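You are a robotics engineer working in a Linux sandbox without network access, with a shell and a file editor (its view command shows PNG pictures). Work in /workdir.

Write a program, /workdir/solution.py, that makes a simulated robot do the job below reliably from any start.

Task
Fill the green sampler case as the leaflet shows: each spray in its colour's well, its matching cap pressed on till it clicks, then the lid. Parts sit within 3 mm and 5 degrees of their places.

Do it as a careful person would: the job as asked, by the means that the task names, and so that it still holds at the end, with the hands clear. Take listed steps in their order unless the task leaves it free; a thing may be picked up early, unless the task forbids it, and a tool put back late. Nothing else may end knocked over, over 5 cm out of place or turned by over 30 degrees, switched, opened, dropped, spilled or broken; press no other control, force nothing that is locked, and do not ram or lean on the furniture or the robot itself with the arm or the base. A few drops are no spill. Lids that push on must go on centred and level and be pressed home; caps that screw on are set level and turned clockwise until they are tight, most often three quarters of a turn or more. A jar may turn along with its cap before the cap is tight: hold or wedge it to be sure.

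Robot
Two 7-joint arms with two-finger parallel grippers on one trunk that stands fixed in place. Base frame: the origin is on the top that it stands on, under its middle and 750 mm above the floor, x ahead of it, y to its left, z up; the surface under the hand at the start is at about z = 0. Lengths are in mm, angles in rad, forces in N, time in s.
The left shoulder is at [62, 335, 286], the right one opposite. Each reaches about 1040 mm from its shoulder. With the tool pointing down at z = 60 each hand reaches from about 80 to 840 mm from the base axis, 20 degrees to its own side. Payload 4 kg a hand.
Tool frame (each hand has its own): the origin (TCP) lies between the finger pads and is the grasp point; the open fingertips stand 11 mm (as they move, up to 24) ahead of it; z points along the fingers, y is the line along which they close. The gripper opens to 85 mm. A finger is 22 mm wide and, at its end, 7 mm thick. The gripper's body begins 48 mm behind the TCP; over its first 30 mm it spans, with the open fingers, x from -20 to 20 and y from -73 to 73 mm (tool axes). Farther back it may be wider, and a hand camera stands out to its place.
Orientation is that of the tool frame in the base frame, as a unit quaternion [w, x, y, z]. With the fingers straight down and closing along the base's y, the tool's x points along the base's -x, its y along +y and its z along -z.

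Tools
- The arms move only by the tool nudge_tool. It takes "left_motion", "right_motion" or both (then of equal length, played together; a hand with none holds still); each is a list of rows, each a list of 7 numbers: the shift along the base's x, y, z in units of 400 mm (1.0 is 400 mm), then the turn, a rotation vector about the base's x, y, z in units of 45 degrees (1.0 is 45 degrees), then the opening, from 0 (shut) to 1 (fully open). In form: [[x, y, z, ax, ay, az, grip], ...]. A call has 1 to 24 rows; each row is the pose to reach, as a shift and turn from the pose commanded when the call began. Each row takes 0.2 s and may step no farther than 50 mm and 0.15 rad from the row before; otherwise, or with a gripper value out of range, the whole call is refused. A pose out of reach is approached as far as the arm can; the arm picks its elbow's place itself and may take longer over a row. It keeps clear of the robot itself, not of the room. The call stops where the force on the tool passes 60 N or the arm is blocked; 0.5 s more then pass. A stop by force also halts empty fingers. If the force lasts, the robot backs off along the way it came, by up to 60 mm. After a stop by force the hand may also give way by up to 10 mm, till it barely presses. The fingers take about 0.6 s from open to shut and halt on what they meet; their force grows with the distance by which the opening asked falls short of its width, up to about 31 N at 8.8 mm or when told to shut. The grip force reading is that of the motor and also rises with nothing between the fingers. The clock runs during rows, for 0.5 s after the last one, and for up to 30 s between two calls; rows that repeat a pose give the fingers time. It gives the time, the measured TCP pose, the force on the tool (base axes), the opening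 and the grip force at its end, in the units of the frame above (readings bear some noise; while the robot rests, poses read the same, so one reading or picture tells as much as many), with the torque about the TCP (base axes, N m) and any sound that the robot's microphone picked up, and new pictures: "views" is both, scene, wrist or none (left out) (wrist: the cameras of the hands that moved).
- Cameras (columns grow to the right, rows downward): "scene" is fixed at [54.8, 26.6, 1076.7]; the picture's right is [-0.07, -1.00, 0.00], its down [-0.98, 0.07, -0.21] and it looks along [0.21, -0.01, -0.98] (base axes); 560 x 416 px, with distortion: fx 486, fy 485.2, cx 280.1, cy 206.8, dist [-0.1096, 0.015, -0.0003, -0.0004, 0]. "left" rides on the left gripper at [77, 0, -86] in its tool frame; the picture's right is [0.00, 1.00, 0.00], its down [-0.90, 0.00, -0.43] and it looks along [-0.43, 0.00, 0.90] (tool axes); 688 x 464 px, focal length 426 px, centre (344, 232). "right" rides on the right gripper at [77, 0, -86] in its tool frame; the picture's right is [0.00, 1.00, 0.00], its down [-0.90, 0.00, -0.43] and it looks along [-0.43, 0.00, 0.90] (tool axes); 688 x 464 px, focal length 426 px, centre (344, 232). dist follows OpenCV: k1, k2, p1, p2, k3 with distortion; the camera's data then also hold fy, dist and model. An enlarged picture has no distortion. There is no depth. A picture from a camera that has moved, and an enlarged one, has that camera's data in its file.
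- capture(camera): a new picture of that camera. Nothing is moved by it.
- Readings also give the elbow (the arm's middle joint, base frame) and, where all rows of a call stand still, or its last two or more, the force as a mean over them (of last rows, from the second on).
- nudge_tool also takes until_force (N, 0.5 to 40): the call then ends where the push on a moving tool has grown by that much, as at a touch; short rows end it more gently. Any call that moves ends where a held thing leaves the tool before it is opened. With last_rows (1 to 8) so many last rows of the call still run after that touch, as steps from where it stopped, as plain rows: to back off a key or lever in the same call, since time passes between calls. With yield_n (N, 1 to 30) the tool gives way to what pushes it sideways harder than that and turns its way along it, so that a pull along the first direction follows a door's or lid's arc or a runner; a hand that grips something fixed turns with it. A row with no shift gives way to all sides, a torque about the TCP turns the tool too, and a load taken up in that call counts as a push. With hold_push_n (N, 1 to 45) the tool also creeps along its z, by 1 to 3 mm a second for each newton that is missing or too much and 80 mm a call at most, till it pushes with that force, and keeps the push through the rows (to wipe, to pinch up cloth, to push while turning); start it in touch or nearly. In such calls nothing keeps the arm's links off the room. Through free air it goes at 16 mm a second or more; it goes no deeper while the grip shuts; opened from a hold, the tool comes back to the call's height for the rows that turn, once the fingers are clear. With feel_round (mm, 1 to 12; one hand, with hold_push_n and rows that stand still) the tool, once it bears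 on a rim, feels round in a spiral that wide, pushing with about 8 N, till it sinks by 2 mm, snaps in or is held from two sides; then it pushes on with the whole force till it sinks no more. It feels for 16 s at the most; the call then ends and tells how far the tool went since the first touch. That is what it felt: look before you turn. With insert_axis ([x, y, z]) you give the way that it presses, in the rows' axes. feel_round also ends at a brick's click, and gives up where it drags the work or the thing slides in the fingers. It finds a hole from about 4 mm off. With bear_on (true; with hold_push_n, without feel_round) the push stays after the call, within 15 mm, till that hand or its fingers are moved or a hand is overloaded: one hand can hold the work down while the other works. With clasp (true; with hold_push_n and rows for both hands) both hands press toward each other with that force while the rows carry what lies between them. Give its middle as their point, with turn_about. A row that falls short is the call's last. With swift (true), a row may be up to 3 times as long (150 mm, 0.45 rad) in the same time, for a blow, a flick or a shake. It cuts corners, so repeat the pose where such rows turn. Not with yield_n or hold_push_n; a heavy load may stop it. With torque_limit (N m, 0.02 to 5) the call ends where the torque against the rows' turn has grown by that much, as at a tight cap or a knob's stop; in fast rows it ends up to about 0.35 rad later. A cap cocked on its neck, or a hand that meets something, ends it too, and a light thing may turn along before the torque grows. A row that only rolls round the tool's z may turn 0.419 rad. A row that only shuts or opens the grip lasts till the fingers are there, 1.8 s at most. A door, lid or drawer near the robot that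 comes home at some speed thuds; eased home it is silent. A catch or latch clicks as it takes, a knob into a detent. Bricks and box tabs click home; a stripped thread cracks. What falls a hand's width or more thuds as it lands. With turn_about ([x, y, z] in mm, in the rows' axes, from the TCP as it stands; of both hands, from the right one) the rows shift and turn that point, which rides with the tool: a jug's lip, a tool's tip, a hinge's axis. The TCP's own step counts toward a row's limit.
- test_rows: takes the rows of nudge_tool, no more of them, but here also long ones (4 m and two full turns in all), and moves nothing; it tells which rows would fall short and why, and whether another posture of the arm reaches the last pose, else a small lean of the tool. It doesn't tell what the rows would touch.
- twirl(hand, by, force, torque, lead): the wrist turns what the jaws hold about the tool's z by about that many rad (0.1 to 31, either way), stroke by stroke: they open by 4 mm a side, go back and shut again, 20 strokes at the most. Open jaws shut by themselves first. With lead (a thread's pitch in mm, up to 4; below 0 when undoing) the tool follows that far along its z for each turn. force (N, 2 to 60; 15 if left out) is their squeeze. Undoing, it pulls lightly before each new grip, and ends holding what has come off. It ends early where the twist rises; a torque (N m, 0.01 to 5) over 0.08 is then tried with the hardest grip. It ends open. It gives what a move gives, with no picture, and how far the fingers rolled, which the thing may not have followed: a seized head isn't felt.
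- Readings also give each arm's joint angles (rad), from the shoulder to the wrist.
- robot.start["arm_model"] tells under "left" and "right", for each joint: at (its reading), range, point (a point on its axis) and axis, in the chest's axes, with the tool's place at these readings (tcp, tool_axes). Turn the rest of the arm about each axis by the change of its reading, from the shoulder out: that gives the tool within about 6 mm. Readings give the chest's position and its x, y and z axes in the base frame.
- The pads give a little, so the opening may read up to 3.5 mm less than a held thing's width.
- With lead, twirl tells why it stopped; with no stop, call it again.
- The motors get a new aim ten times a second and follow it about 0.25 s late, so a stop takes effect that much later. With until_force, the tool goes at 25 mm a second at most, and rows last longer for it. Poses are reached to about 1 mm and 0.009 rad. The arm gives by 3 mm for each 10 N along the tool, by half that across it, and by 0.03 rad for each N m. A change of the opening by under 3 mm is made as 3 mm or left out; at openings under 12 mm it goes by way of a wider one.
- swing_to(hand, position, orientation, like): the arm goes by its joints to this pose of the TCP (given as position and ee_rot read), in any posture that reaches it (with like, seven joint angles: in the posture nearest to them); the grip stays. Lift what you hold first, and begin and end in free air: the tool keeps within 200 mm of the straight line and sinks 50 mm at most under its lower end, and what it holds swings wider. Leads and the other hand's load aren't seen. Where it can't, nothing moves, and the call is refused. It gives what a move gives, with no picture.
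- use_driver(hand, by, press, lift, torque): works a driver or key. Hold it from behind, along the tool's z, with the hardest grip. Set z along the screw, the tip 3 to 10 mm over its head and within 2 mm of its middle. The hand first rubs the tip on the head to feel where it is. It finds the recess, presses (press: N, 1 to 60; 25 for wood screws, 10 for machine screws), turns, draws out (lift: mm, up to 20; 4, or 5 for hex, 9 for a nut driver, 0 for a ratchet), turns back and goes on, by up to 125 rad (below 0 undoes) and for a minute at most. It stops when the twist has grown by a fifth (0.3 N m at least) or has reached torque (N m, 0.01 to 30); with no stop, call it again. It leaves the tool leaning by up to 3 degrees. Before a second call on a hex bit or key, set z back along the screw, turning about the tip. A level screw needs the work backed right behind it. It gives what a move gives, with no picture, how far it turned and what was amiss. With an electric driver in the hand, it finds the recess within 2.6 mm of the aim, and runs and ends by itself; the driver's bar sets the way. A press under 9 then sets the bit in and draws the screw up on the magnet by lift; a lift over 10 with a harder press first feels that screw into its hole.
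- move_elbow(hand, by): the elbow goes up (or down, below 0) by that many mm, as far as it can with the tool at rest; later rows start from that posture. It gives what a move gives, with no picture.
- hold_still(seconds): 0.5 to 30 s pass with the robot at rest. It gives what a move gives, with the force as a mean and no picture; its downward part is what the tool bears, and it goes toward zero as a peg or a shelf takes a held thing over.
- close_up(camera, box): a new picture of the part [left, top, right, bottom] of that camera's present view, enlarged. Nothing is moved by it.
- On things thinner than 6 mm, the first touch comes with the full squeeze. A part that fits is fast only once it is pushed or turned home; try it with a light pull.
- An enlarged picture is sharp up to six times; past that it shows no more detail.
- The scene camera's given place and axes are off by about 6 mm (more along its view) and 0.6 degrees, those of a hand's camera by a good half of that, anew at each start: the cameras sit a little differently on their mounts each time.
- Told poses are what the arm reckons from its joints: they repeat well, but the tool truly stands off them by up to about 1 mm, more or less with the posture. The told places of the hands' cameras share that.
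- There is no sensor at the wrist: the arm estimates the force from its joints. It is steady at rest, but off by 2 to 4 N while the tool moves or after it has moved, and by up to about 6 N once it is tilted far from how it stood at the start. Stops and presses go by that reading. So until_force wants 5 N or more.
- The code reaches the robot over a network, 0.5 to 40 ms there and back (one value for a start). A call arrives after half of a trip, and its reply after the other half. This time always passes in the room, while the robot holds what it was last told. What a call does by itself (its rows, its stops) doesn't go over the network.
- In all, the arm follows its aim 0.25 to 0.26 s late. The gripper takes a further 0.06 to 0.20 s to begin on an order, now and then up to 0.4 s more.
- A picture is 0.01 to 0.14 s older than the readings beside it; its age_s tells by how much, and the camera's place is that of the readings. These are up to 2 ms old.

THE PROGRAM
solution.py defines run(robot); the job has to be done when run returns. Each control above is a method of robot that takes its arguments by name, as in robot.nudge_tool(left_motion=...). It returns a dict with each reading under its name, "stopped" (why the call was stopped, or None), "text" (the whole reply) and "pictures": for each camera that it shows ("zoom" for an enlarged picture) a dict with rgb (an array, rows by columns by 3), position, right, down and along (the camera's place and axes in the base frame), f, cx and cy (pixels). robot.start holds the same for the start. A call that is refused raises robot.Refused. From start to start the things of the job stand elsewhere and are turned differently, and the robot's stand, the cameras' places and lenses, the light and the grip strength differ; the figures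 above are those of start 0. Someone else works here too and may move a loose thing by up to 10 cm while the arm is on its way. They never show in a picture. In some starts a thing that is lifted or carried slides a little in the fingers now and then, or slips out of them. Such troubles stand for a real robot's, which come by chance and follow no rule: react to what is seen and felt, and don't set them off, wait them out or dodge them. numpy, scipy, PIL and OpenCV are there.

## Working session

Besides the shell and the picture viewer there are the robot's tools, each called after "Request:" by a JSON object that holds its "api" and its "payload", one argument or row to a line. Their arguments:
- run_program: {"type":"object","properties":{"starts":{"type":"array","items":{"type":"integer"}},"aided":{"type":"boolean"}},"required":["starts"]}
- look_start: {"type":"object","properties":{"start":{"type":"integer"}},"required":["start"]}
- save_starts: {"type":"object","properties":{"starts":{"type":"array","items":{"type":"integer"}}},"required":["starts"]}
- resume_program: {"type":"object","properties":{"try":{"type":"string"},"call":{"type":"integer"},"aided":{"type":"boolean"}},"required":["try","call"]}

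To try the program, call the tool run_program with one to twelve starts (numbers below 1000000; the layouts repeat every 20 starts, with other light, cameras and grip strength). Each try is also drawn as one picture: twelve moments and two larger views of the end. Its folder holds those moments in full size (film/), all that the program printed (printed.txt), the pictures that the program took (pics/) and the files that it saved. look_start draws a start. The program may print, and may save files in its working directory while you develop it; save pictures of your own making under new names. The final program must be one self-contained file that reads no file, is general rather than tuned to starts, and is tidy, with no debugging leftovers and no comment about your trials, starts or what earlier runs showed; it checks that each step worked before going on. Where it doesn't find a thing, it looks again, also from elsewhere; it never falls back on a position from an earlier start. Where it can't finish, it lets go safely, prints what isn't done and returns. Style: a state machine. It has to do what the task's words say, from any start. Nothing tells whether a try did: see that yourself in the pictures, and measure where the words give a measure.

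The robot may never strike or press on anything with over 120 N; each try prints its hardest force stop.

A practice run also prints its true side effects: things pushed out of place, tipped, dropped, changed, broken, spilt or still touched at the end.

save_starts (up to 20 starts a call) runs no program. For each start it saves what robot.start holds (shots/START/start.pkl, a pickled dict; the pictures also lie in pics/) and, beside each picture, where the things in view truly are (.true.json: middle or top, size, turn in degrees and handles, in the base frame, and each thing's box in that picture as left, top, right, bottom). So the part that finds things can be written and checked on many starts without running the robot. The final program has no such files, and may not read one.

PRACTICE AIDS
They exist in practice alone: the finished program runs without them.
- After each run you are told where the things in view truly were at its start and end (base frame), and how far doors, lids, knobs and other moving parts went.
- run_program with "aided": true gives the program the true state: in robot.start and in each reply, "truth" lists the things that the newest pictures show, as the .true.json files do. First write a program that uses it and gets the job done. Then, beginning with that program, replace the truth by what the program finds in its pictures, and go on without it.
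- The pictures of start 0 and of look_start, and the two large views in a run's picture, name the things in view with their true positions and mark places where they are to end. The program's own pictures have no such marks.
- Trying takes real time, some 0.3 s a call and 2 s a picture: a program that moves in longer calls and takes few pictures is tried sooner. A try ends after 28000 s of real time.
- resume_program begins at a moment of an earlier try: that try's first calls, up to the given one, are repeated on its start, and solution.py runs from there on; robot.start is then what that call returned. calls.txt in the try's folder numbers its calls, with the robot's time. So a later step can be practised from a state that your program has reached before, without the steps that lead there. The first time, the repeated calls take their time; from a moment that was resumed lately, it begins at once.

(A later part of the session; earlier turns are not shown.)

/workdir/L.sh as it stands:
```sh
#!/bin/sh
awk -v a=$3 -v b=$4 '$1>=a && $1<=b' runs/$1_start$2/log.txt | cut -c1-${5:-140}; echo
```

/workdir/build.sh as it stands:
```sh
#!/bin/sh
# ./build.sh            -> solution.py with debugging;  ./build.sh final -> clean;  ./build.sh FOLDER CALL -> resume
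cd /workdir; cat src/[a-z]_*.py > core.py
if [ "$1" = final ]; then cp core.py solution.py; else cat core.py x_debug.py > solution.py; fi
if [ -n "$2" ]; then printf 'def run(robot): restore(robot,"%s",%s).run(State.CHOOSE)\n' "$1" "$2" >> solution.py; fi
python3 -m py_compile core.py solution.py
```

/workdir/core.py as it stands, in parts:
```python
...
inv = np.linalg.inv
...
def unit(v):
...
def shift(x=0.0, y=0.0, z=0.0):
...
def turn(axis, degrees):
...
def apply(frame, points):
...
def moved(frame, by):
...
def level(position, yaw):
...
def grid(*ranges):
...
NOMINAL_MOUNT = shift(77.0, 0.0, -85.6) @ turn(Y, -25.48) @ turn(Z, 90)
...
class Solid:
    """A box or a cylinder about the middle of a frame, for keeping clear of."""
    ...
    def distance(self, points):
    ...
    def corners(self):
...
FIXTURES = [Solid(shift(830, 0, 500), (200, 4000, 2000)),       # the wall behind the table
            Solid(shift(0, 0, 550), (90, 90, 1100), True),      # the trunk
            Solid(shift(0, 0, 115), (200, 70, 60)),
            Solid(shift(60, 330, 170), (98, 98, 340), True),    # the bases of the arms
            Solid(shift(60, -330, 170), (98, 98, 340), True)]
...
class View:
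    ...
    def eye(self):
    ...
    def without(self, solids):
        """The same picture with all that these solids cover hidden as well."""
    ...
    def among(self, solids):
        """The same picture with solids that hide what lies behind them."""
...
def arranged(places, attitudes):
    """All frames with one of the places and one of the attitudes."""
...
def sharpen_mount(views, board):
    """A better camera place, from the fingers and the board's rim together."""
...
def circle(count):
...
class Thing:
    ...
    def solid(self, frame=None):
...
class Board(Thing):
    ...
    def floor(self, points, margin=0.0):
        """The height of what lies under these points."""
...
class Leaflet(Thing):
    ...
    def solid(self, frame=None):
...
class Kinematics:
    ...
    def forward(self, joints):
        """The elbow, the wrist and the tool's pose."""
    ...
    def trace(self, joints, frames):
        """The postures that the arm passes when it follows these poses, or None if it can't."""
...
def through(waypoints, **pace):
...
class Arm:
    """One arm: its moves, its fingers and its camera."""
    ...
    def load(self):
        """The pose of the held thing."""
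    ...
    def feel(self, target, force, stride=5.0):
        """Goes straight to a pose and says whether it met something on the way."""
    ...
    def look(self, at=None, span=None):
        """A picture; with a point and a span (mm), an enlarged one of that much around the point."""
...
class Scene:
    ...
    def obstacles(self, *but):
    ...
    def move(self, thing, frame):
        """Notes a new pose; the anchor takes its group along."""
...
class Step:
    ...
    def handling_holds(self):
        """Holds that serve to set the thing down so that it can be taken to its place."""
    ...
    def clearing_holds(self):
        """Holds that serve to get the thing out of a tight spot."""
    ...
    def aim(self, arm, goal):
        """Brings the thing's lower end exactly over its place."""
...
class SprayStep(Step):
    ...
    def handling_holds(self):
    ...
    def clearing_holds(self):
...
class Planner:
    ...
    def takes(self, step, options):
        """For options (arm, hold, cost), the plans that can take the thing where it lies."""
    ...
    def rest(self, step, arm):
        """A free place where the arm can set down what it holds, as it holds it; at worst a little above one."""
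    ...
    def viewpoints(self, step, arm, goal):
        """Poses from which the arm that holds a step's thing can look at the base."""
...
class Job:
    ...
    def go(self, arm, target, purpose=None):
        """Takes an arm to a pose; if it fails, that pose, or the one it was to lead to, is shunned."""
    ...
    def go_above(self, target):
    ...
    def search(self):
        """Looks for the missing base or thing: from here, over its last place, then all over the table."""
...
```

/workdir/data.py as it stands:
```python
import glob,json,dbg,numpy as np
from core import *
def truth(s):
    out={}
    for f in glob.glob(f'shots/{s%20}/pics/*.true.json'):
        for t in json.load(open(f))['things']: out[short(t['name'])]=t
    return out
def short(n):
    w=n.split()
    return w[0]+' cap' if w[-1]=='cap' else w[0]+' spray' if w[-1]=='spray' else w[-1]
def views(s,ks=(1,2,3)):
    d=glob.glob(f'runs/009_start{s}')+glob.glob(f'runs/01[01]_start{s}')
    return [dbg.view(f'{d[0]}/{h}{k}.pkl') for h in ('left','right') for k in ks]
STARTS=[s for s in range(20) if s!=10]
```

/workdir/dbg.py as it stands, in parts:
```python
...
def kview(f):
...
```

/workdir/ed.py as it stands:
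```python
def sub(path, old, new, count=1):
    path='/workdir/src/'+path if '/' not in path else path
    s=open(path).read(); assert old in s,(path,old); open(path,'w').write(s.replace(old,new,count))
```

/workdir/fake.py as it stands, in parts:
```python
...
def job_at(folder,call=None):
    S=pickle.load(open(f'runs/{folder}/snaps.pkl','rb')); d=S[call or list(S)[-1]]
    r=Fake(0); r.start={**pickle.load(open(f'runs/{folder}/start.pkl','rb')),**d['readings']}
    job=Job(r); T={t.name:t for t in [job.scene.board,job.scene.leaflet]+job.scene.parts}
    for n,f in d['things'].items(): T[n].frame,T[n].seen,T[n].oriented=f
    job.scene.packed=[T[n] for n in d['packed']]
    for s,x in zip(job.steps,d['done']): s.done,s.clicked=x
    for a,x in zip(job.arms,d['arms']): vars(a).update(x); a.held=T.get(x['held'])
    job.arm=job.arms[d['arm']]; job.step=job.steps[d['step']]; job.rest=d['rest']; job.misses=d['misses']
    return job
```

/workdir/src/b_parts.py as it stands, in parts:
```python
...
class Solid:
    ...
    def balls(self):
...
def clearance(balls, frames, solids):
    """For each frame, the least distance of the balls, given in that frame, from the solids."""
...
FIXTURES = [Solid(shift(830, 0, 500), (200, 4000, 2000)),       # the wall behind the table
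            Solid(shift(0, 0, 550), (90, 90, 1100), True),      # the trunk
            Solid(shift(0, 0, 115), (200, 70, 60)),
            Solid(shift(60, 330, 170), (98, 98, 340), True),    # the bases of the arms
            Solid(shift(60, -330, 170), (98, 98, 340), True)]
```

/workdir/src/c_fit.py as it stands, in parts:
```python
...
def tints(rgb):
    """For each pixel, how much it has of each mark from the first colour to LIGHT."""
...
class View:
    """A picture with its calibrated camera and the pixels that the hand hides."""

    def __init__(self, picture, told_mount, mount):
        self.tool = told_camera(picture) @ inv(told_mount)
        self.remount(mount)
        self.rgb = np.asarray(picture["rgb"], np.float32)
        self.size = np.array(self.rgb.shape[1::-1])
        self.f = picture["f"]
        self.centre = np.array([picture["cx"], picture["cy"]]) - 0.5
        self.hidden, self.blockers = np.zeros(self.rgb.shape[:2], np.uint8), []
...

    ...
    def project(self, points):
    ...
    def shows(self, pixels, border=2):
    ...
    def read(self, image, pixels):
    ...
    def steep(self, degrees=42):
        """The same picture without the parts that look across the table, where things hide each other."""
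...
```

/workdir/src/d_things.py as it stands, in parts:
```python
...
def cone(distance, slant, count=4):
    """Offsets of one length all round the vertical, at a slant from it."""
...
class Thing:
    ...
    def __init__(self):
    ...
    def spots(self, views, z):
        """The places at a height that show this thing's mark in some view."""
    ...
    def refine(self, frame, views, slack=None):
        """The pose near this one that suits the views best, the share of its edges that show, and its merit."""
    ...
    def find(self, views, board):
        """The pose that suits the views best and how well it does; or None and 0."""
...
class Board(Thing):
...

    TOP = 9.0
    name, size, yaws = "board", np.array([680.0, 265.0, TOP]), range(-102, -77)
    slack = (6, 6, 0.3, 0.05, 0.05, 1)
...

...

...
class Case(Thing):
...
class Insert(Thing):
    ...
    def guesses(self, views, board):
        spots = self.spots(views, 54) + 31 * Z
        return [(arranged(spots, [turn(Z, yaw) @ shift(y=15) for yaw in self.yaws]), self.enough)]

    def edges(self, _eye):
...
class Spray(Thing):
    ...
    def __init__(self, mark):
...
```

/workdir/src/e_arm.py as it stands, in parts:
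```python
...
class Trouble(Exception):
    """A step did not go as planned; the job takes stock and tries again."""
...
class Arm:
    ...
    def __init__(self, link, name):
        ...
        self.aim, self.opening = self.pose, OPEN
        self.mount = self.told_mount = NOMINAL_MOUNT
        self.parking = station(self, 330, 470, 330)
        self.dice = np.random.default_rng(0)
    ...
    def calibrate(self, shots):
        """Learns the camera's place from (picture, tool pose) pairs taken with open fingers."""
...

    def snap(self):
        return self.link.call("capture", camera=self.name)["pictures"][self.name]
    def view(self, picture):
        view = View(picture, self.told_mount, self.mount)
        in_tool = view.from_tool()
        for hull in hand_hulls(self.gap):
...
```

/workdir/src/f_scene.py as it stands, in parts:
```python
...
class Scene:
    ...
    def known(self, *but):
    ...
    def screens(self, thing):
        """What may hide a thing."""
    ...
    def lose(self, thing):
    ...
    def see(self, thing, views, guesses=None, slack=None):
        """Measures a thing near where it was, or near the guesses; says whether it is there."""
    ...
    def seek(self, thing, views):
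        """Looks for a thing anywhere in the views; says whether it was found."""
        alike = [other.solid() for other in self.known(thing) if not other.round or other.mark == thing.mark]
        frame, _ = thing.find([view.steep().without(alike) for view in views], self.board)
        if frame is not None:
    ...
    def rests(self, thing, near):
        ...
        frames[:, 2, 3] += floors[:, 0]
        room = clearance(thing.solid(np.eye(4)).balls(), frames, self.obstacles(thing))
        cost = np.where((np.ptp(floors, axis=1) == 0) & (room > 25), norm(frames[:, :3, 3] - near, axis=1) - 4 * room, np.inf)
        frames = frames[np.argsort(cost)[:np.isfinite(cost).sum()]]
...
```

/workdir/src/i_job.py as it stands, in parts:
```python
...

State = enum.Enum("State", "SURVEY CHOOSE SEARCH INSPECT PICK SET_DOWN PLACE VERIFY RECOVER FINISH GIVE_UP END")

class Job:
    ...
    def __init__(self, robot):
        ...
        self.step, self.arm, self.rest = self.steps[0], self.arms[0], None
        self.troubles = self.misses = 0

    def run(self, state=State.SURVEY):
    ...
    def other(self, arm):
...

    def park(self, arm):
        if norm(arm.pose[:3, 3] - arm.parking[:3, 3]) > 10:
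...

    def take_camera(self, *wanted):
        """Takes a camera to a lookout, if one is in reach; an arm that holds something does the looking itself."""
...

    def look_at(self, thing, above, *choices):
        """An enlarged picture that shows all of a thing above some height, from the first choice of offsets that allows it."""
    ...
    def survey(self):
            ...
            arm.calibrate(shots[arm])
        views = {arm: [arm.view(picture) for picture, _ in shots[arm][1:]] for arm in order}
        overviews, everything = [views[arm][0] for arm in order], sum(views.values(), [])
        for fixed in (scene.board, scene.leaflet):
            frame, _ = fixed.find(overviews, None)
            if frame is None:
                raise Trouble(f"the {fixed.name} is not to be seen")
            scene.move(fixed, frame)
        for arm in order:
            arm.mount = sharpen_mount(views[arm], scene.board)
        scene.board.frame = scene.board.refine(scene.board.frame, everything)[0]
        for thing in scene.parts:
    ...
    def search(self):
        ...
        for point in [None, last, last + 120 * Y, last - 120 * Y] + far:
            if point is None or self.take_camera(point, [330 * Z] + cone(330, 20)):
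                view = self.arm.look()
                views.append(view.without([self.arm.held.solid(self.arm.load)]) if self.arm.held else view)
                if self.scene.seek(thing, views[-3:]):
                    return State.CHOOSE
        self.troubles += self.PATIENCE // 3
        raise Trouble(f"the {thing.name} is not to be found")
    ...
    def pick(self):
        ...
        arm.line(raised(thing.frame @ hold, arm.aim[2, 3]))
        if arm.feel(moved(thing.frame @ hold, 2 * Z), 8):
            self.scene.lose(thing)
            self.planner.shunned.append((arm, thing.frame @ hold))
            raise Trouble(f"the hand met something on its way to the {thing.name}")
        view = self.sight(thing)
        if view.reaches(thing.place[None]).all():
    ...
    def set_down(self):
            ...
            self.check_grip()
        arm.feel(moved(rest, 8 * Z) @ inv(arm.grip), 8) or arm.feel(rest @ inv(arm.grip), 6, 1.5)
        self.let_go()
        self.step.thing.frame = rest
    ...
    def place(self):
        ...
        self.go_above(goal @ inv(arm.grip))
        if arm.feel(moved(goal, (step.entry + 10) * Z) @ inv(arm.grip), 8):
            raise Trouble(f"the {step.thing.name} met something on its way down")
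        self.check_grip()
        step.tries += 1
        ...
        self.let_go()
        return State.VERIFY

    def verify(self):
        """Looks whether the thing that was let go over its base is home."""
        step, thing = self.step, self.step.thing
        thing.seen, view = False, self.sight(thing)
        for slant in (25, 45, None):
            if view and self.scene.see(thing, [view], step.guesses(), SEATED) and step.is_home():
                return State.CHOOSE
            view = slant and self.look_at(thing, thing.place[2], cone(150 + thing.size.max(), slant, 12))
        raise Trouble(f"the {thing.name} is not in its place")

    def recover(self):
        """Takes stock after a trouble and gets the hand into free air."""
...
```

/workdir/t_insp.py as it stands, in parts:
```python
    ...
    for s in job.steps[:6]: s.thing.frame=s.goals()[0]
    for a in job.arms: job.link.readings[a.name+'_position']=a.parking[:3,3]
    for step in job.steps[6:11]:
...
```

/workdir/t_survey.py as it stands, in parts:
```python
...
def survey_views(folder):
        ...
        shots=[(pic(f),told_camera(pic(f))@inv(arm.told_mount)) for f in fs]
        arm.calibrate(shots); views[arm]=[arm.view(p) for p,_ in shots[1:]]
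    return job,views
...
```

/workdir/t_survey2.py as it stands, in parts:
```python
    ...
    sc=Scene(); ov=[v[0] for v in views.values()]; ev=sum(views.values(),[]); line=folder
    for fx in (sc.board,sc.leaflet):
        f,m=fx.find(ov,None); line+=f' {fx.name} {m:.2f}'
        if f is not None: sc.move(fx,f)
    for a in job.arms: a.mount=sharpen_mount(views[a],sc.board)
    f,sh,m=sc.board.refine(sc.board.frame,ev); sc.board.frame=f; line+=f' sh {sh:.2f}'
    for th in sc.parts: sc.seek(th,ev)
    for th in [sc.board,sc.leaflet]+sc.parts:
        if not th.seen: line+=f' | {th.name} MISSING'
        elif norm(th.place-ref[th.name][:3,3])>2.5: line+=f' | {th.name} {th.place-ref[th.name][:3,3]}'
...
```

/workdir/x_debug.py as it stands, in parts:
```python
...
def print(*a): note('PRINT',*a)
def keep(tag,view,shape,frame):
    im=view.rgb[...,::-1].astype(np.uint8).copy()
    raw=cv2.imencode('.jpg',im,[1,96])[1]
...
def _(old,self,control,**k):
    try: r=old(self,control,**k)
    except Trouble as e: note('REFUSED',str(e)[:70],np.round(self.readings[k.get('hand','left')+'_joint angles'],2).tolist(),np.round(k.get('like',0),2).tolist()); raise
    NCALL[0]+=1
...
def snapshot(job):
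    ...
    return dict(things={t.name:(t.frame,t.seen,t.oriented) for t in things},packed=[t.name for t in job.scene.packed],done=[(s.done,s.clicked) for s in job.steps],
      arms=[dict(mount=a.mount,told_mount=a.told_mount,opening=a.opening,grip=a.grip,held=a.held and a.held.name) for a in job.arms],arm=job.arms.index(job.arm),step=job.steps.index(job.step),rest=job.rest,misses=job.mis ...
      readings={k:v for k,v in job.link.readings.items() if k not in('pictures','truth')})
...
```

View /workdir/my/m.png

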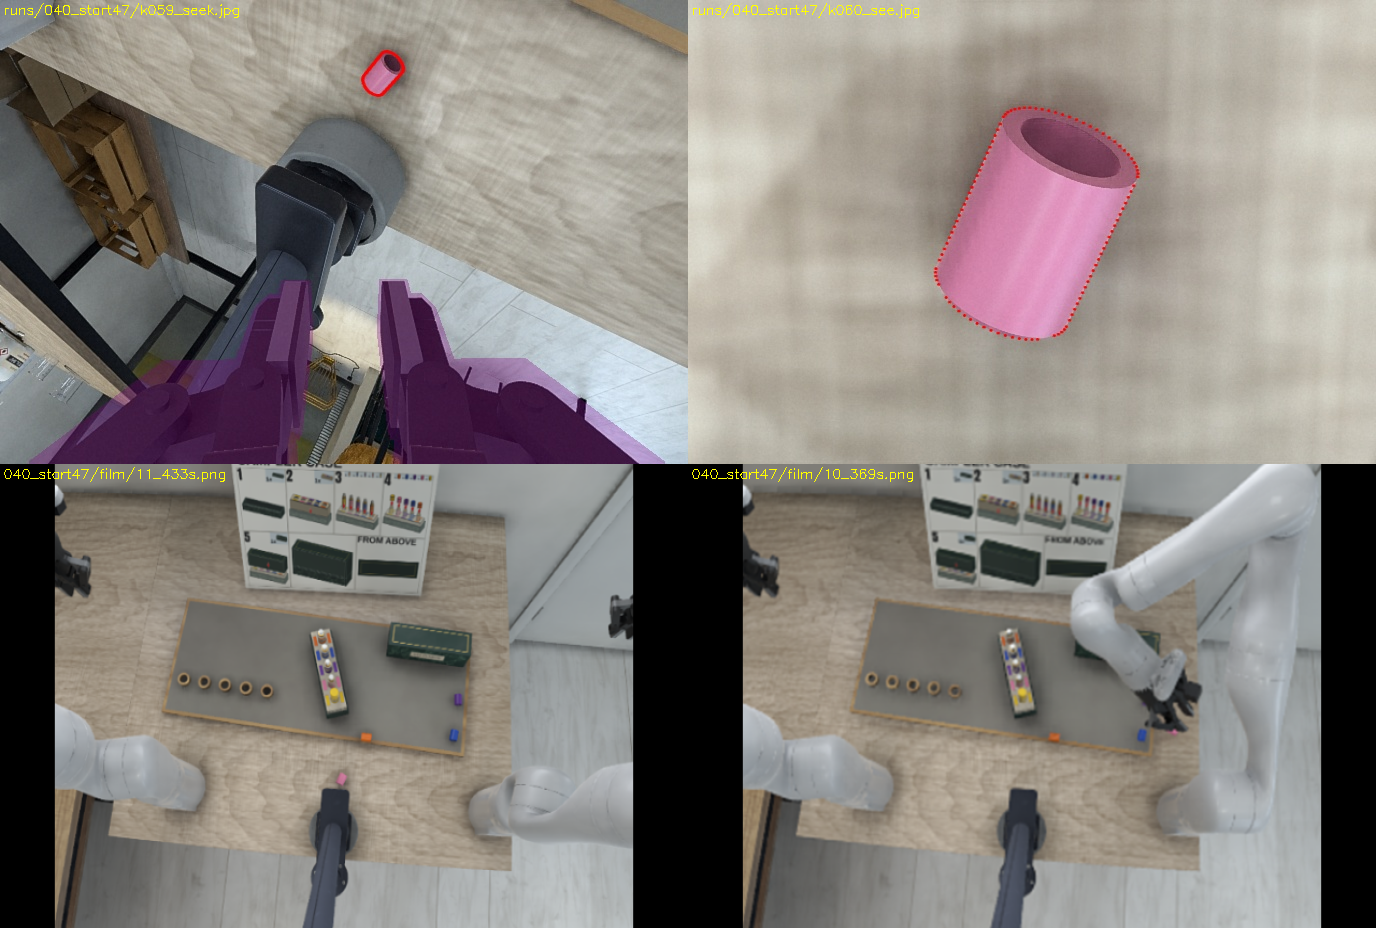

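```bash
cd /workdir; python3 - <<'E'
from ed import sub
sub('c_fit.py','''    def __init__(self, picture, told_mount, mount):''','''    def __init__(self, picture, told_mount, mount, gains=1.0):''')
sub('c_fit.py','''np.asarray(picture["rgb"], np.float32)''','''np.float32(picture["rgb"] * gains)''')
sub('e_arm.py','''        self.mount = self.told_mount = NOMINAL_MOUNT
''','''        self.mount, self.told_mount, self.gains = NOMINAL_MOUNT, NOMINAL_MOUNT, np.ones(3)
''')
sub('e_arm.py','''        view = View(picture, self.told_mount, self.mount)
''','''        view = View(picture, self.told_mount, self.mount, self.gains)
''')
sub('e_arm.py','''    def snap(self):''','''    def balance(self, view, board):
        """Takes the colour cast out of this camera's pictures, by the grey of the board in one of them."""
        pixels = view.project(apply(board.frame, grid(range(-310, 311, 10), range(-110, 111, 10), (4.5,))))
        self.gains = self.gains * board.GREY / np.median(view.read(view.rgb, pixels[view.shows(pixels)]), 0)

    def snap(self):''')
sub('d_things.py','''    TOP = 9.0
''','''    TOP, GREY = 9.0, (130, 122, 111)
''')
sub('i_job.py','''        views = {arm: [arm.view(picture) for picture, _ in shots[arm][1:]] for arm in order}
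        overviews, everything = [views[arm][0] for arm in order], sum(views.values(), [])
        for fixed in (scene.board, scene.leaflet):
            frame, _ = fixed.find(overviews, None)
            if frame is None:
                raise Trouble(f"the {fixed.name} is not to be seen")
            scene.move(fixed, frame)
        for arm in order:
            arm.mount = sharpen_mount(views[arm], scene.board)
''','''        overviews = [arm.view(shots[arm][1][0]) for arm in order]
        self.locate(scene.board, overviews)
        for arm, view in zip(order, overviews):
            arm.balance(view, scene.board)
        views = {arm: [arm.view(picture) for picture, _ in shots[arm][1:]] for arm in order}
        self.locate(scene.leaflet, [views[arm][0] for arm in order])
        for arm in order:
            arm.mount = sharpen_mount(views[arm], scene.board)
        everything = sum(views.values(), [])
''')
sub('i_job.py','''    def take_camera(self''','''    def locate(self, fixture, views):
        frame, _ = fixture.find(views, None)
        if frame is None:
            raise Trouble(f"the {fixture.name} is not to be seen")
        self.scene.move(fixture, frame)

    def take_camera(self''')
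s=open('x_debug.py').read()
s=s.replace("dict(mount=a.mount,","dict(gains=a.gains,mount=a.mount,").replace("im=view.rgb[...,::-1].astype(np.uint8).copy()","im=view.rgb[...,::-1].clip(0,255).astype(np.uint8).copy()")
open('x_debug.py','w').write(s)
s=open('t_survey2.py').read()
s=s.replace("""    for fx in (sc.board,sc.leaflet):
        f,m=fx.find(ov,None); line+=f' {fx.name} {m:.2f}'
        if f is not None: sc.move(fx,f)
""","""    f,m=sc.board.find(ov,None); line+=f' board {m:.2f}'; sc.move(sc.board,f)
    for a,v in zip(job.arms,ov): a.balance(v,sc.board)
    views={a:[a.view(p) for p in a.pics] for a in job.arms}; ov=[v[0] for v in views.values()]; ev=sum(views.values(),[])
    f,m=sc.leaflet.find(ov,None); line+=f' leaf {m:.2f}'; sc.move(sc.leaflet,f)
""").replace("    for th in [sc.board,sc.leaflet]+sc.parts:\n","    line+=' '+' '.join(f'{th.refine(th.frame,[v.steep() for v in ev])[2]:.2f}' for th in sc.parts[:3])\n    for th in [sc.board,sc.leaflet]+sc.parts:\n")
open('t_survey2.py','w').write(s)
s=open('t_survey.py').read()
s=s.replace("arm.calibrate(shots);","arm.calibrate(shots); arm.gains=np.ones(3); arm.pics=[p for p,_ in shots[1:]];")
open('t_survey.py','w').write(s)
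E
./build.sh; (python3 t_survey2.py runs/040_start4[0-7] > my/a.txt 2>&1 &  python3 t_survey2.py runs/040_start4[89] runs/040_start5* runs/039_start2[459] runs/039_start36 > my/b.txt 2>&1; wait); cat my/a.txt my/b.txt
python3 - <<'E'
from data import *
c=Case()
for ks in (('k003','k004'),('k030','k031')):
    vs=[dbg.kview(f'runs/040_start46/{k}_see.pkl') for k in ks]
    print(c.refine(vs[0].frame,vs)[1:])
    for v in vs: v.rgb=np.float32(v.rgb*np.array((130,122,111))/(117,124,121)); v.tints=tints(cv2.GaussianBlur(v.rgb,(0,0),0.8))
    print(c.refine(vs[0].frame,vs)[1:])
E
```

```text
040_start40 board 1.46 leaf 1.77 sh 0.87 1.67 1.69 1.43 34s
040_start41 board 1.47 leaf 1.66 sh 0.92 1.63 1.54 1.46 36s
040_start42 board 1.54 leaf 1.83 sh 0.92 1.61 1.53 1.37 38s
040_start43 board 1.49 leaf 1.82 sh 0.90 1.62 1.50 1.45 29s
040_start44 board 1.46 leaf 1.75 sh 0.89 1.61 1.43 1.43 34s
040_start45 board 1.47 leaf 1.79 sh 0.91 1.68 1.54 1.40 34s
040_start46 board 1.45 leaf 1.71 sh 0.96 1.68 1.65 1.40 | yellow cap [-0.6  4.2  0.2] 36s
040_start47 board 1.35 leaf 1.84 sh 0.91 1.62 1.63 1.41 24s
040_start48 board 1.51 leaf 1.76 sh 0.91 1.60 1.64 1.44 27s
040_start49 board 1.17 leaf 1.74 sh 0.77 1.57 1.58 1.41 44s
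040_start50 board 1.40 leaf 1.82 sh 0.86 1.64 1.67 1.44 34s
040_start51 board 1.54 leaf 1.80 sh 0.91 1.59 1.59 1.41 32s
039_start24 board 1.47 leaf 1.67 sh 0.86 1.60 1.29 1.42 | board [ -1.8 -72.5   0. ] | blue spray [-70.1 311.   43.5] | orange spray [-71.3 262.9  43.5] | pink cap [ 4.9 -0.2  8.7] | blue cap [3.3 1.3 8.8] 34s
039_start25 board 1.46 leaf 1.83 sh 0.81 1.67 1.57 1.37 36s
039_start29 board 1.18 leaf 1.43 sh 0.78 1.66 1.64 1.41 40s
039_start36 board 1.24 leaf 1.79 sh 0.65 1.58 1.51 1.41 35s
(np.float64(0.574468085106383), np.float64(0.738180373079518))
(np.float64(0.9957446808510638), np.float64(1.500846724491983))
(np.float64(0.5191489361702127), np.float64(0.6785818173937408))
(np.float64(0.9957446808510638), np.float64(1.5031131019036952))
```

```bash
cd /workdir; cat > t_map.py <<'E'
from fake import *
import sys
job=job_at('040_start47'); step=job.step; cap=step.thing; P=job.planner
for c in job.scene.caps[2:]: c.seen=False
holds=step.holds()+step.handling_holds()+step.clearing_holds()
xs=[int(a) for a in sys.argv[1].split(',')]; ys=[int(a) for a in sys.argv[2].split(',')]
print('    ',' '.join(f'{y:4d}' for y in ys))
for x in xs:
    line=f'{x:4d}'
    for y in ys:
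        n=''
        for yaw in (0,45,90,135):
            z=job.scene.board.floor(np.array([x,y,0.]))+8.5
            cap.frame=level((x,y,z),yaw)@turn(Y,90)
            if min(s.distance(cap.place) for s in job.scene.obstacles(cap))<9: n+='#'; continue
            n+='o' if any(P.takes(step,[(arm,h,c) for h,c in holds]) for arm in job.arms[::1 if y>0 else -1]) else '-'
        line+=' '+n
    print(line,flush=True)
E
(python3 t_map.py 40,70,100,130,160 -400,-330,-260,-200,-140,-90,-45,0 > my/a.txt & python3 t_map.py 480,520,560,600,680 -400,-300,-220,-100,0,100,300,380,550 > my/b.txt; wait); cat my/a.txt my/b.txt
```

```text
     -400 -330 -260 -200 -140  -90  -45    0
  40 oooo #### oo-o oooo oooo -o-o ---- ####
  70 oooo #### oooo oooo oooo oooo --o- ----
 100 oooo #### oooo oooo oooo oooo -ooo ----
 130 oooo oooo oooo oooo oooo oooo oooo -o-o
 160 oooo oooo oooo oooo oooo oooo oooo oooo
     -400 -300 -220 -100    0  100  300  380  550
 480 oooo oooo oooo oooo oooo oooo oooo oooo oooo
 520 oooo oooo oooo #### #### #### oooo oooo oooo
 560 oooo oooo oooo #### #### #### oooo oooo oooo
 600 oooo oooo oooo #### #### #### oooo oooo oooo
 680 oooo oooo -o-o #### #### #### -o-o oooo oooo
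```

```bash
cd /workdir; cat t_trav.py | head -30; cat > t_carry.py <<'E'
from fake import *
import sys,glob,time
np.set_printoptions(precision=0,suppress=True,linewidth=170)
PATH=[]
def put(arm,j,f):
    r=arm.link.readings; r[arm.name+'_joint angles']=list(j); r[arm.name+'_position']=f[:3,3].tolist(); r[arm.name+'_ee_rot']=np.roll(Rotation.from_matrix(f[:3,:3]).as_quat(),1).tolist(); arm.aim=f
def follow(self,frames,settle=0,free=True,**k):
    js=self.model.trace(self.joints,through([self.aim]+list(frames),stride=20,degrees=4))
    if js is None: raise Trouble('trace')
    PATH.extend([(*f[:3,3],0.2,0) for f in frames]); put(self,js[-1],frames[-1])
def swing(self,joints,h=2):
    a=self.joints; T=np.abs(joints-a).max()/0.35
    PATH.extend([(*self.model.forward(j)[2][:3,3],T/20,1) for j in np.linspace(a,joints,20)]); put(self,joints,self.model.forward(joints)[2]); return True
Arm.follow=follow; Arm.swing=swing
R=[]
for folder in sys.argv[1:]:
    folder=folder.split('/')[-1]; S=pickle.load(open(f'runs/{folder}/snaps.pkl','rb'))
    for call,d in S.items():
        if not d['arms'][d['arm']]['held']: continue
        job=job_at(folder,call); arm,step=job.arm,job.step; PATH.clear(); t0=time.time()
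        if not step.base.seen: continue
        try:
            if job.rest is not None: job.go_above(job.rest@inv(arm.grip))
            else:
                goal,c=job.planner.goal(step,arm,inv(arm.grip))
                job.go(arm,job.planner.viewpoints(step,arm,goal)[0])
        except Trouble as e: print(folder,call,step.thing.name,e); continue
        P=np.array(PATH); risk=np.maximum(np.maximum(170-P[:,0],P[:,0]-480),np.maximum(-340-P[:,1],P[:,1]-520))>0
        R.append((P[:,3].sum(),P[risk,3].sum(),P[:,2].max(),P[:,4].any(),P[:,3]@P[:,2],time.time()-t0))
        if R[-1][1]>3: print(folder,call,step.thing.name,np.round(R[-1][:4],1),P[0,:3],P[:,:3].min(0),P[:,:3].max(0))
R=np.array(R); print(len(R),'time %.0f risky %.0f swings %d meanz %.0f cpu %.0f'%(R[:,0].sum(),R[:,1].sum(),R[:,3].sum(),R[:,4].sum()/R[:,0].sum(),R[:,5].sum()))
E
(python3 t_carry.py runs/040_* > my/a.txt 2>&1 & python3 t_carry.py runs/039_* > my/b.txt 2>&1; wait); cat my/a.txt my/b.txt
```

```text
from fake import *
import sys; np.set_printoptions(precision=2,suppress=True,linewidth=200)
d=pickle.load(open(sys.argv[1],'rb')); job=job_for(0); job.link.readings.update(d['readings']); a=job.arms[d['name']=='right']; a.aim=d['aim']
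a.held={t.name:t for t in job.scene.parts}.get(d['held']); a.grip=d['grip']; S=[Solid(*s) for s in d['solids']]; T=d['target']; m=a.model
print('joints',a.joints,'spare',m.spare(a.joints),'aim',a.aim[:3,3],a.aim[:3,2],'target',T[:3,3],T[:3,2])
o,c=m.solutions(a.aim); i=np.argmin(norm(o-a.joints,axis=1)); print('nearest',o[i],c[i],i%56,'best',m.posture(T,a.joints))
print('trace',m.trace(a.joints,between(a.aim,T)) is not None,'clear',clearance(a.balls(),[a.aim,T],S),'links',[(i,round(x)) for i,s in enumerate(S) if (x:=clearance(m.link_balls(a.joints),np.eye(4),[s])[0])<50],len(S))
print('exits',[e[0][:3,3] for e in a.lifts(a.aim,a.joints,S)],'entries',[e[0][:3,3] for e in a.lifts(T,m.posture(T,a.joints)[0],S)])
import time
for k in range(4):
    t=time.time(); r=next(a.detours(T,S,k),None); print(k,round(time.time()-t,1),r and (r[0][:3,3],[m.forward(j)[2][:3,3].round() for j in r[1]]))
040_start42 251 yellow cap [ 10.   7. 376.   1.] [394. 201. 162.] [ 381. -123.  162.] [649. 246. 376.]
040_start47 218 pink cap [ 12.   6. 207.   1.] [ 248. -299.  152.] [ 129. -299.  152.] [287. -14. 207.]
040_start49 319 blue cap [ 10.   3. 332.   1.] [ 208. -306.  165.] [ 208. -306.  165.] [562. 250. 332.]
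040_start51 309 purple cap [ 14.   5. 413.   1.] [247. -47. 161.] [ 247. -277.  161.] [642.  49. 413.]
172 time 765 risky 29 swings 23 meanz 175 cpu 31
039_start28 287 purple cap [ 14.   5. 349.   1.] [ 152. -259.  137.] [ 152. -259.  118.] [617. 270. 349.]
039_start29 321 blue cap [ 10.   3. 331.   1.] [ 210. -306.  164.] [ 210. -306.  164.] [545. 250. 331.]
182 time 809 risky 20 swings 23 meanz 170 cpu 33
```

```bash
cd /workdir; for f in runs/*/log.txt; do awk -v f=$f '/^[0-9]+ (PICK|PLACE|SET_DOWN)/{s=$0} /STOP.*left the tool|is not in the fingers/{print f, $1, "|", s}' $f; done | cut -c6-120; ls -d runs/0{36,37,38,39,40}* | wc -l; echo; grep -h -E "^[0-9]+ +grip" runs/0{38,39,40}*/log.txt | python3 -c "
import sys,re,numpy as np
n=0
for l in sys.stdin:
    v=np.array(re.search(r'\[(.*?)\]',l)[1].split(),float); n+=1
    if np.abs(v[:3]).max()>2.5: print(l[:100].strip())
print(n)"
```

```text
036_start4/log.txt 761 | 758 SET_DOWN orange cap #395
036_start5/log.txt 323 | 295 PICK yellow cap #168
037_start8/log.txt 627 | 621 SET_DOWN purple cap #335
038_start29/log.txt 330 | 319 PLACE yellow cap #177
038_start29/log.txt 401 | 384 PICK yellow cap #207
038_start32/log.txt 474 | 461 PLACE pink cap #244
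038_start32/log.txt 704 | 701 PLACE purple cap #361
039_start22/log.txt 104 | 102 PLACE insert #34
039_start22/log.txt 507 | 496 SET_DOWN pink cap #259
040_start42/log.txt 398 | 384 PICK yellow cap #206
040_start47/log.txt 392 | 380 PLACE pink cap #218
50

691   grip 0.98 63 [ 0.1  0.  -3.5 -0.   1.6  0.1] 16.40 err [-0.2  0.5 -0.5] k088
530   grip 0.93 57 [ 0.8  0.1 -2.7 -0.   0.5 -0.1] 16.50 err [0.1 1.5 0.1] k071
113   grip 0.93 244 [-0.6  0.   5.2 -0.  -0.7  0. ] 27.80 err [ 1.  -0.5 -1.4] k005
968   grip 0.95 310 [-0.9  0.1  5.   0.1  0.3  0.2] 49.20 err [-1.  -0.3 -2. ] k132
510   grip 0.92 61 [ 2.5  0.2 -3.5 -0.3 -0.   0.8] 16.70 err [ 2.9 -4.1 -1. ] k063
522   grip 0.92 62 [-3.3 -0.1  3.6 -0.   0.4  0.1] 16.70 err [ 0.  -0.7 -0.5] k064
588   grip 0.97 63 [-0.4  0.  -3.4 -0.1  1.7  0.1] 16.40 err [-0.6  0.3 -0.3] k070
1026   grip 1.00 63 [-0.3  0.  -3.4 -0.1  0.7  0.3] 16.40 err [-0.   0.3 -0.7] k120
113   grip 0.97 256 [-0.2 -0.   4.6 -0.  -0.2 -0. ] 27.30 err [ 0.8  0.1 -0.8] k005
506   grip 0.98 59 [ 0.5 -0.  -3.1 -0.   1.2 -0.1] 16.80 err [-0.5  1.3  0.1] k069
755   grip 0.82 38 [12.7  0.1 -2.2 -0.  20.7  0.1] 16.80 err [ 8.3 11.3 -4.1] k094
773   grip 0.98 44 [11.9 -0.1 16.4 -0.1  4.3  0.2] 16.80 err [  4.3   0.6 -27.2] k097
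805   grip 0.77 44 [12.6  0.  17.   0.   7.2 -0.7] 16.40 err [ -7.4  -1.4 -50.2] k098
821   grip 0.84 44 [13.3  0.1  6.7  0.   1.7 -0.3] 16.40 err [-13.4  -1.7 -64.9] k101
850   grip 0.68 44 [15.3 -0.1 10.7 -0.   9.9 -0.4] 16.40 err [-24.   -3.6 -80.9] k102
507   grip 1.00 58 [ 0.1 -0.  -2.8 -0.   0.7 -0. ] 16.80 err [ 0.4 -1.7  0.8] k070
543   grip 0.98 63 [ 2.9 -0.  -1.   0.1  0.1 -0.2] 16.80 err [-1.   1.1  1.3] k078
87   grip 0.97 240 [-0.3 -0.   2.7 -0.1 -0.3 -0. ] 28.40 err [-0.7 -0.5 -1.3] k002
672   grip 0.90 59 [ 3.5  0.  -5.5  0.   8.7 -0.1] 16.40 err [ 0.7 -4.1 -0.1] k088
686   grip 0.98 63 [-2.8 -0.   1.   0.  -6.8 -0.1] 16.40 err [ 0.3  0.2 -1.2] k092
134   grip 0.91 260 [ 0.   0.1  4.  -0.  -0.   0. ] 28.10 err [-0.7 -0.4 -1.5] k009
797   grip 1.00 291 [ -1.6   0.    3.7   0.  -18.4  -0.2] 49.10 err [21.6 -4.2  6.6] k115
811   grip 0.91 352 [ -1.5  -0.1   4.5   0.1 -21.3  -0.2] 49.10 err [14.1 -2.3  4.8] k118
822   grip 1.00 415 [ 6.5  0.1 12.3 -0.3 -9.2  0.5] 49.10 err [-2.6  0.3 -0.9] k121
88   grip 0.96 244 [-0.4 -0.   4.5  0.  -0.5 -0. ] 27.80 err [-0.3 -0.6 -0.9] k002
798   grip 0.98 57 [ 1.4 -0.  -3.5  0.   1.2  0.1] 16.70 err [-0.9 -1.9  0.5] k106
907   grip 1.00 293 [-0.   0.1  3.2  0.1 -0.1 -0.1] 49.10 err [ 0.2 -0.2 -1.4] k122
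106   grip 0.96 252 [ 0.1  0.   4.9 -0.1  0.1 -0.1] 28.80 err [ 0.2 -0.6 -0.5] k005
851   grip 1.00 300 [-0.  -0.1  4.9  0.  -0.1  0. ] 49.30 err [-0.7  0.4 -2. ] k120
114   grip 0.94 264 [-0.   0.   6.5  0.  -0.1 -0. ] 27.70 err [ 0.7 -0.3  0.4] k005
583   grip 0.97 61 [-0.1  0.  -3.3 -0.   1.4  0.1] 16.30 err [ 0.6 -0.5 -1.2] k080
105   grip 0.97 252 [ 0.6  0.1  4.7 -0.   0.7  0. ] 26.80 err [0.1 0.1 0.2] k005
836   grip 1.00 287 [-0.   0.   4.4 -0.   0.  -0. ] 48.80 err [ 0.  -0.3 -0.3] k111
108   grip 1.00 268 [-0.  -0.   4.   0.  -0.1 -0. ] 26.80 err [-0.5  0.6 -0.9] k005
1293
```

```bash
cd /workdir; python3 - <<'E'
from data import *
v=dbg.kview('runs/040_start47/k059_seek.pkl'); im=v.rgb[...,::-1].astype(np.uint8).copy()
for s,c in ((FIXTURES[2],(0,0,255)),(Solid(shift(0,0,150),(90,90,300),True),(0,255,0))):
    for u,w in v.project(s.corners()): cv2.circle(im,(int(u),int(w)),2,c,-1)
sc=cv2.imread('runs/040_start47/pics/000_scene.png')
cv2.imwrite('my/m.png',np.hstack([cv2.resize(im[90:390,180:480],None,fx=2.5,fy=2.5),cv2.resize(sc[266:416,200:350],None,fx=5,fy=5)]))
print(v.eye); print(open('runs/040_start47/pics/000_scene.json').read())
E
```

```text
[266.81570274 -61.83985899 243.60452617]
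{"position": [-12.5, -20.3, 1034.5], "right": [0.0691, -0.9976, 0.0], "down": [-0.9621, -0.0667, -0.2646], "along": [0.2639, 0.0183, -0.9644], "f": 463.5, "cx": 280.1, "cy": 206.8, "fy": 462.8, "dist": [-0.1096, 0.015, -0.0003, -0.0004, 0], "model": "radial", "age_s": 0.078}
```

View /workdir/my/m.png

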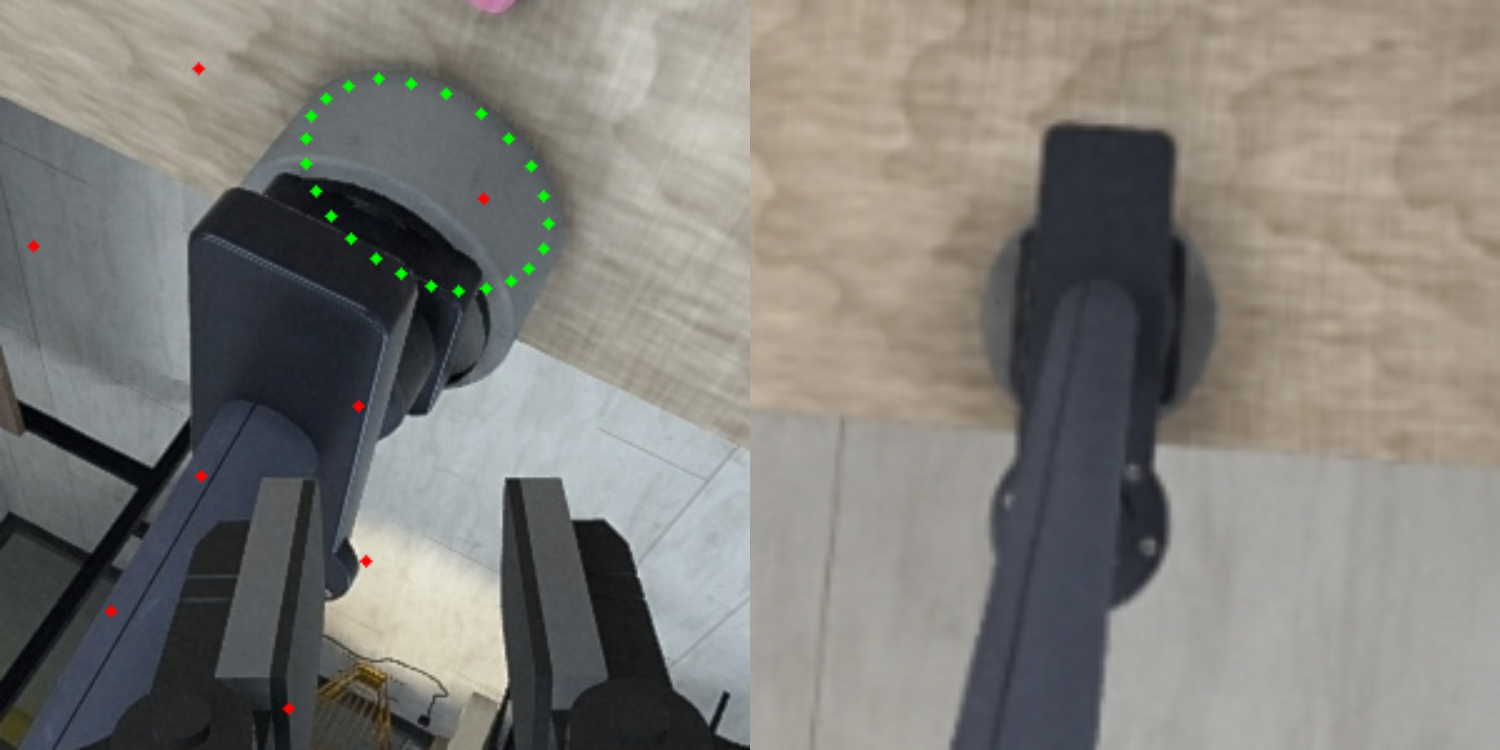

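```bash
cd /workdir; python3 - <<'E'
from data import *
import json
v=dbg.kview('runs/040_start47/k059_seek.pkl'); c=json.load(open('runs/040_start47/pics/000_scene.json'))
def ray(u,w):
    p=cv2.undistortPoints(np.array([[[u,w]]],float),np.array([[c['f'],0,c['cx']],[0,c['fy'],c['cy']],[0,0,1]]),np.array(c['dist']))[0,0]
    return unit(p[0]*np.array(c['right'])+p[1]*np.array(c['down'])+np.array(c['along']))
for a,b in (((256,183),(259,291)),((336,220),(285,292.4))):
    r1,r2=v.ray(np.array(a)),ray(*b); t=np.linalg.lstsq(np.c_[r1,-r2],np.array(c['position'])-v.eye,rcond=None)[0]
    P=v.eye+t[0]*r1; print(P.round(),(c['position']+t[1]*r2).round())
    for q in ((271,165),(346,205)): r=v.ray(np.array(q)); print('  ',(v.eye+r*(P[0]-v.eye[0])/r[0]).round())
E
```

```text
[ 66.  27. 102.] [ 66.  27. 102.]
   [66. 27. 85.]
   [ 66. -26.  88.]
[ 66. -26. 102.] [ 67. -25. 102.]
   [66. 27. 86.]
   [ 66. -26.  89.]
```

```bash
cd /workdir; python3 - <<'E'
from ed import sub
sub('b_parts.py','''            Solid(shift(0, 0, 550), (90, 90, 1100), True),      # the trunk
            Solid(shift(0, 0, 115), (200, 70, 60)),
''','''            Solid(shift(0, 0, 550), (70, 70, 1100), True),      # the trunk, its foot and its plate
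            Solid(shift(0, 0, 45), (104, 104, 90), True),
            Solid(shift(0, 0, 94), (140, 62, 24)),
''')
sub('f_scene.py','''        room = clearance(thing.solid(np.eye(4)).balls(), frames, self.obstacles(thing))
''','''        lost = [part.solid() for part in self.parts if not part.seen and part is not thing]
        room = clearance(thing.solid(np.eye(4)).balls(), frames, self.obstacles(thing) + lost)
''')
sub('i_job.py','''    def park(self, arm):''','''    def descend(self, target, short):
        """Goes straight down till just short of a pose; if the hand or its load meets something, that pose is shunned."""
        if self.arm.feel(moved(target, short * Z), 8):
            self.planner.shunned.append((self.arm, target))
            self.crowded = True
            raise Trouble(f"the {self.arm.name} hand was stopped on its way down")

    def park(self, arm):''')
sub('i_job.py','''        if arm.feel(moved(thing.frame @ hold, 2 * Z), 8):
            self.scene.lose(thing)
            self.planner.shunned.append((arm, thing.frame @ hold))
            raise Trouble(f"the hand met something on its way to the {thing.name}")
''','''        self.descend(thing.frame @ hold, 2)
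''')
sub('i_job.py','''        arm.feel(moved(rest, 8 * Z) @ inv(arm.grip), 8) or arm.feel(rest @ inv(arm.grip), 6, 1.5)
''','''        self.descend(rest @ inv(arm.grip), 12)
        arm.feel(rest @ inv(arm.grip), 6, 1.5)
''')
sub('i_job.py','''        if arm.feel(moved(goal, (step.entry + 10) * Z) @ inv(arm.grip), 8):
            raise Trouble(f"the {step.thing.name} met something on its way down")
''','''        self.descend(goal @ inv(arm.grip), step.entry + 10)
''')
E
./build.sh; python3 t_map.py 40,70,85,100,115,130 -140,-90,-45,0
```

```text
     -140  -90  -45    0
  40 oooo oooo #### ####
  70 oooo oooo oooo ----
  85 oooo oooo oooo o-o-
 100 oooo oooo oooo oooo
 115 oooo oooo oooo oooo
 130 oooo oooo oooo oooo
```

```bash
cd /workdir; python3 - <<'E'
from ed import sub
sub('i_job.py','VERIFY RECOVER FINISH','VERIFY RECOVER REVIEW FINISH')
sub('i_job.py','''        self.troubles = self.misses = 0
''','''        self.troubles, self.misses, self.touched = 0, 0, False
''')
sub('i_job.py','self.crowded = True','self.touched = True')
sub('i_job.py','''    def look_at(self, thing''','''    def overview(self, point):
        """A wide picture from above a point, in a list, if one can be had; with no point, from where the hand is."""
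        if point is not None and not self.take_camera(point * (1, 1, 0), [330 * Z] + cone(330, 20)):
            return []
        return [self.arm.look().without([self.arm.held.solid(self.arm.load)] if self.arm.held else [])]

    def look_at(self, thing''')
sub('i_job.py','''            if point is None or self.take_camera(point, [330 * Z] + cone(330, 20)):
                view = self.arm.look()
                views.append(view.without([self.arm.held.solid(self.arm.load)]) if self.arm.held else view)
                if self.scene.seek(thing, views[-3:]):
                    return State.CHOOSE
''','''            for view in self.overview(point):
                views.append(view)
                if self.scene.seek(thing, views[-3:]):
                    return State.CHOOSE
''')
sub('i_job.py','''            return State.VERIFY
        return State.CHOOSE

''','''            return State.VERIFY
        return State.REVIEW if self.touched or self.troubles % 4 == 0 else State.CHOOSE

    def review(self):
        """Looks whether a loose thing has come into the way."""
        scene, self.touched = self.scene, False
        for view in self.overview(self.arm.aim[:3, 3]):
            for thing in scene.parts:
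                if thing not in scene.packed + [self.arm.held] and not scene.see(thing, [view.among(scene.screens(thing))]):
                    scene.seek(thing, [view])
        return State.CHOOSE

''')
sub('f_scene.py','''        alike = [other.solid() for other in self.known(thing) if not other.round or other.mark == thing.mark]
''','''        others = self.known(thing, self.case if thing is self.insert else None)
        alike = [other.solid() for other in others if not other.round or other.mark == thing.mark]
''')
sub('d_things.py','''        spots = self.spots(views, 54) + 31 * Z
        return [(arranged(spots, [turn(Z, yaw) @ shift(y=15) for yaw in self.yaws]), self.enough)]
''','''        """It stands on the table or the board, or has come to rest on the rim of the case."""
        attitudes = [turn(Z, yaw) @ shift(y=15) for yaw in self.yaws]
        return [(arranged(self.spots(views, z + 23) + z * Z, attitudes), self.enough) for z in (29, 46, 63)]
''')
E
./build.sh; ./L.sh 039 22 85 125 160;  ./L.sh 040 42 384 440 160; ./L.sh 040 40 360 420 160
```

```text
91   see insert 1.00 1.41 [-0.3  0.3 -0.   1.2  0.3 -0.1] err [ 0.6 -0.2 -0.7] k000
95   see insert 1.00 1.39 [-0.3 -0.2  0.3 -0.1  0.1  0. ] err [ 0.3 -0.3 -0.4] k001
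102   grip 0.98 244 [-1.3 -0.   0.7  0.   0.   0.1] 27.60 err [-0.2  0.  -0.4] k002
102 PLACE insert #34
104 STOP stopped in row 5 (left hand): the held thing left the tool; the commanded pose is now the measured one
104 PRINT Trouble: the left arm stopped short (stopped in row 5 (left hand): the held thing left the tool; the commanded pose is now the measured one).
104 RECOVER insert #35
106 SEARCH insert #37
106   seek insert True 1.36 [442.5 285.4  31. ] err [ 0.5 -0.6 -1. ] k003
106 PICK insert #38
106   plan left lean 0 0.11  cpu 0
109   see insert 0.99 1.40 [0.1 0.2 0.2 0.8 0.4 0. ] err [ 0.6 -0.4 -0.8] k004
114   see insert 1.00 1.39 [-0.3 -0.3  0.2 -0.   0.1  0. ] err [ 0.4 -0.7 -0.5] k005
118   grip 0.96 248 [-0.8 -0.1  0.5 -0.1 -0.4  0. ] 28.10 err [ 0.9  0.5 -1.2] k006
118 PLACE insert #47

384   see yellow cap 1.00 1.54 [-0.4 -0.3 -0.2  0.1 -0.   0.1] err [-0.4 -1.3  0.3] k050
384 PICK yellow cap #206
384   plan left lean 42 0.30  cpu 1
388   see yellow cap 0.94 1.74 [-0.1  0.3  0.3  0.1 -0.1  0. ] err [-0.5 -1.   0.6] k051
394   see yellow cap 0.79 1.55 [ 0.  -0.2 -0.1  0.  -0.   0.3] err [-0.4 -1.2  0.5] k052
398 STOP stopped in row 7 (left hand): the held thing left the tool; the commanded pose is now the measured one
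398 PRINT Trouble: the left arm could not rise (stopped in row 7 (left hand): the held thing left the tool; the commanded pose is now the measured one).
398 RECOVER yellow cap #214
401 SEARCH yellow cap #216
401   seek yellow cap True 1.66 [408.8 210.8  20.4] err [-1.2 -1.2  0.4] k053
401 INSPECT yellow cap #217
405   see yellow cap 1.00 1.38 [-0.  -0.1  0.2  0.  -0.   0. ] err [-0.8 -1.2  0.6] k054
405   bore 0.71748614 [ 0.  0. -1.]
405 PICK yellow cap #219
405   plan left lean 130 1.21 rest [400.  200.   17.5] [-0.5 -0.9  0. ] cpu 3
416   see yellow cap 0.98 1.43 [ 0.3  0.8 -0.8 -0.1 -0.  -0.2] err [-0.7 -0.6 -0.4] k055
421   see yellow cap 0.70 1.18 [-0.  -0.4 -0.1 -0.2 -0.3 -0.4] err [-0.7 -0.9 -0.5] k056
428   grip 1.00 61 [-0.8  0.  -0.4  0.1  0.  -0.2] 16.90 err [-0.1 -0.9 -0.5] k057
428 SET_DOWN yellow cap #231
436   grip 1.00 61 [ 0.1 -0.  -0.2 -0.  -0.2  0. ] 16.90 err [-0.7 -0.7  0.1] k058

373   UNSEEN pink cap 0.12 0.36 [-1.5 -1.2  0.  -0.  -0.  -0.3] err [-1.4 -7.3  3. ] k054
373 PRINT Trouble: the pink cap is not where it was.
373 RECOVER pink cap #210
375 SEARCH pink cap #212
375   seek pink cap False 0.65 [ 224.1 -288.1   19.9] err [ 0.1 -6.1  2.9] k055
380   seek pink cap True 1.43 [ 225.1 -280.8   17. ] err [ 1.1  1.2 -0. ] k056
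380 INSPECT pink cap #215
384   see pink cap 0.90 1.57 [-0.  -0.  -0.  -0.2  0.  -0. ] err [0.6 1.2 0.5] k057
391   see pink cap 0.98 1.52 [-0.  -0.1 -0.2 -0.   0.   0. ] err [ 0.7  0.7 -0.9] k058 k059
391   bore 0.3522933 [-0.2 -1.   0. ]
391 PICK pink cap #219
391   plan left lean 90 1.18 rest [280.  -40.   17.5] [ 1. -0.  0.] cpu 2
406   see pink cap 1.00 1.62 [ 0.5 -1.3  0.9 -0.2  0.   0. ] err [ 1.2 -0.8  0.6] k060
412   UNSEEN pink cap 0.04 0.02 [ 0.2 -2.9 -0.  -0.   0.  -2.4] err [-99.6  -1.8  -0.4] k061
412 PRINT Trouble: the pink cap is not where it was.
412 RECOVER pink cap #226
415 SEARCH pink cap #228
415   seek pink cap False 0.52 [ 225.2 -282.8   17.6] err [-99.8   1.2  -0.4] k062
```

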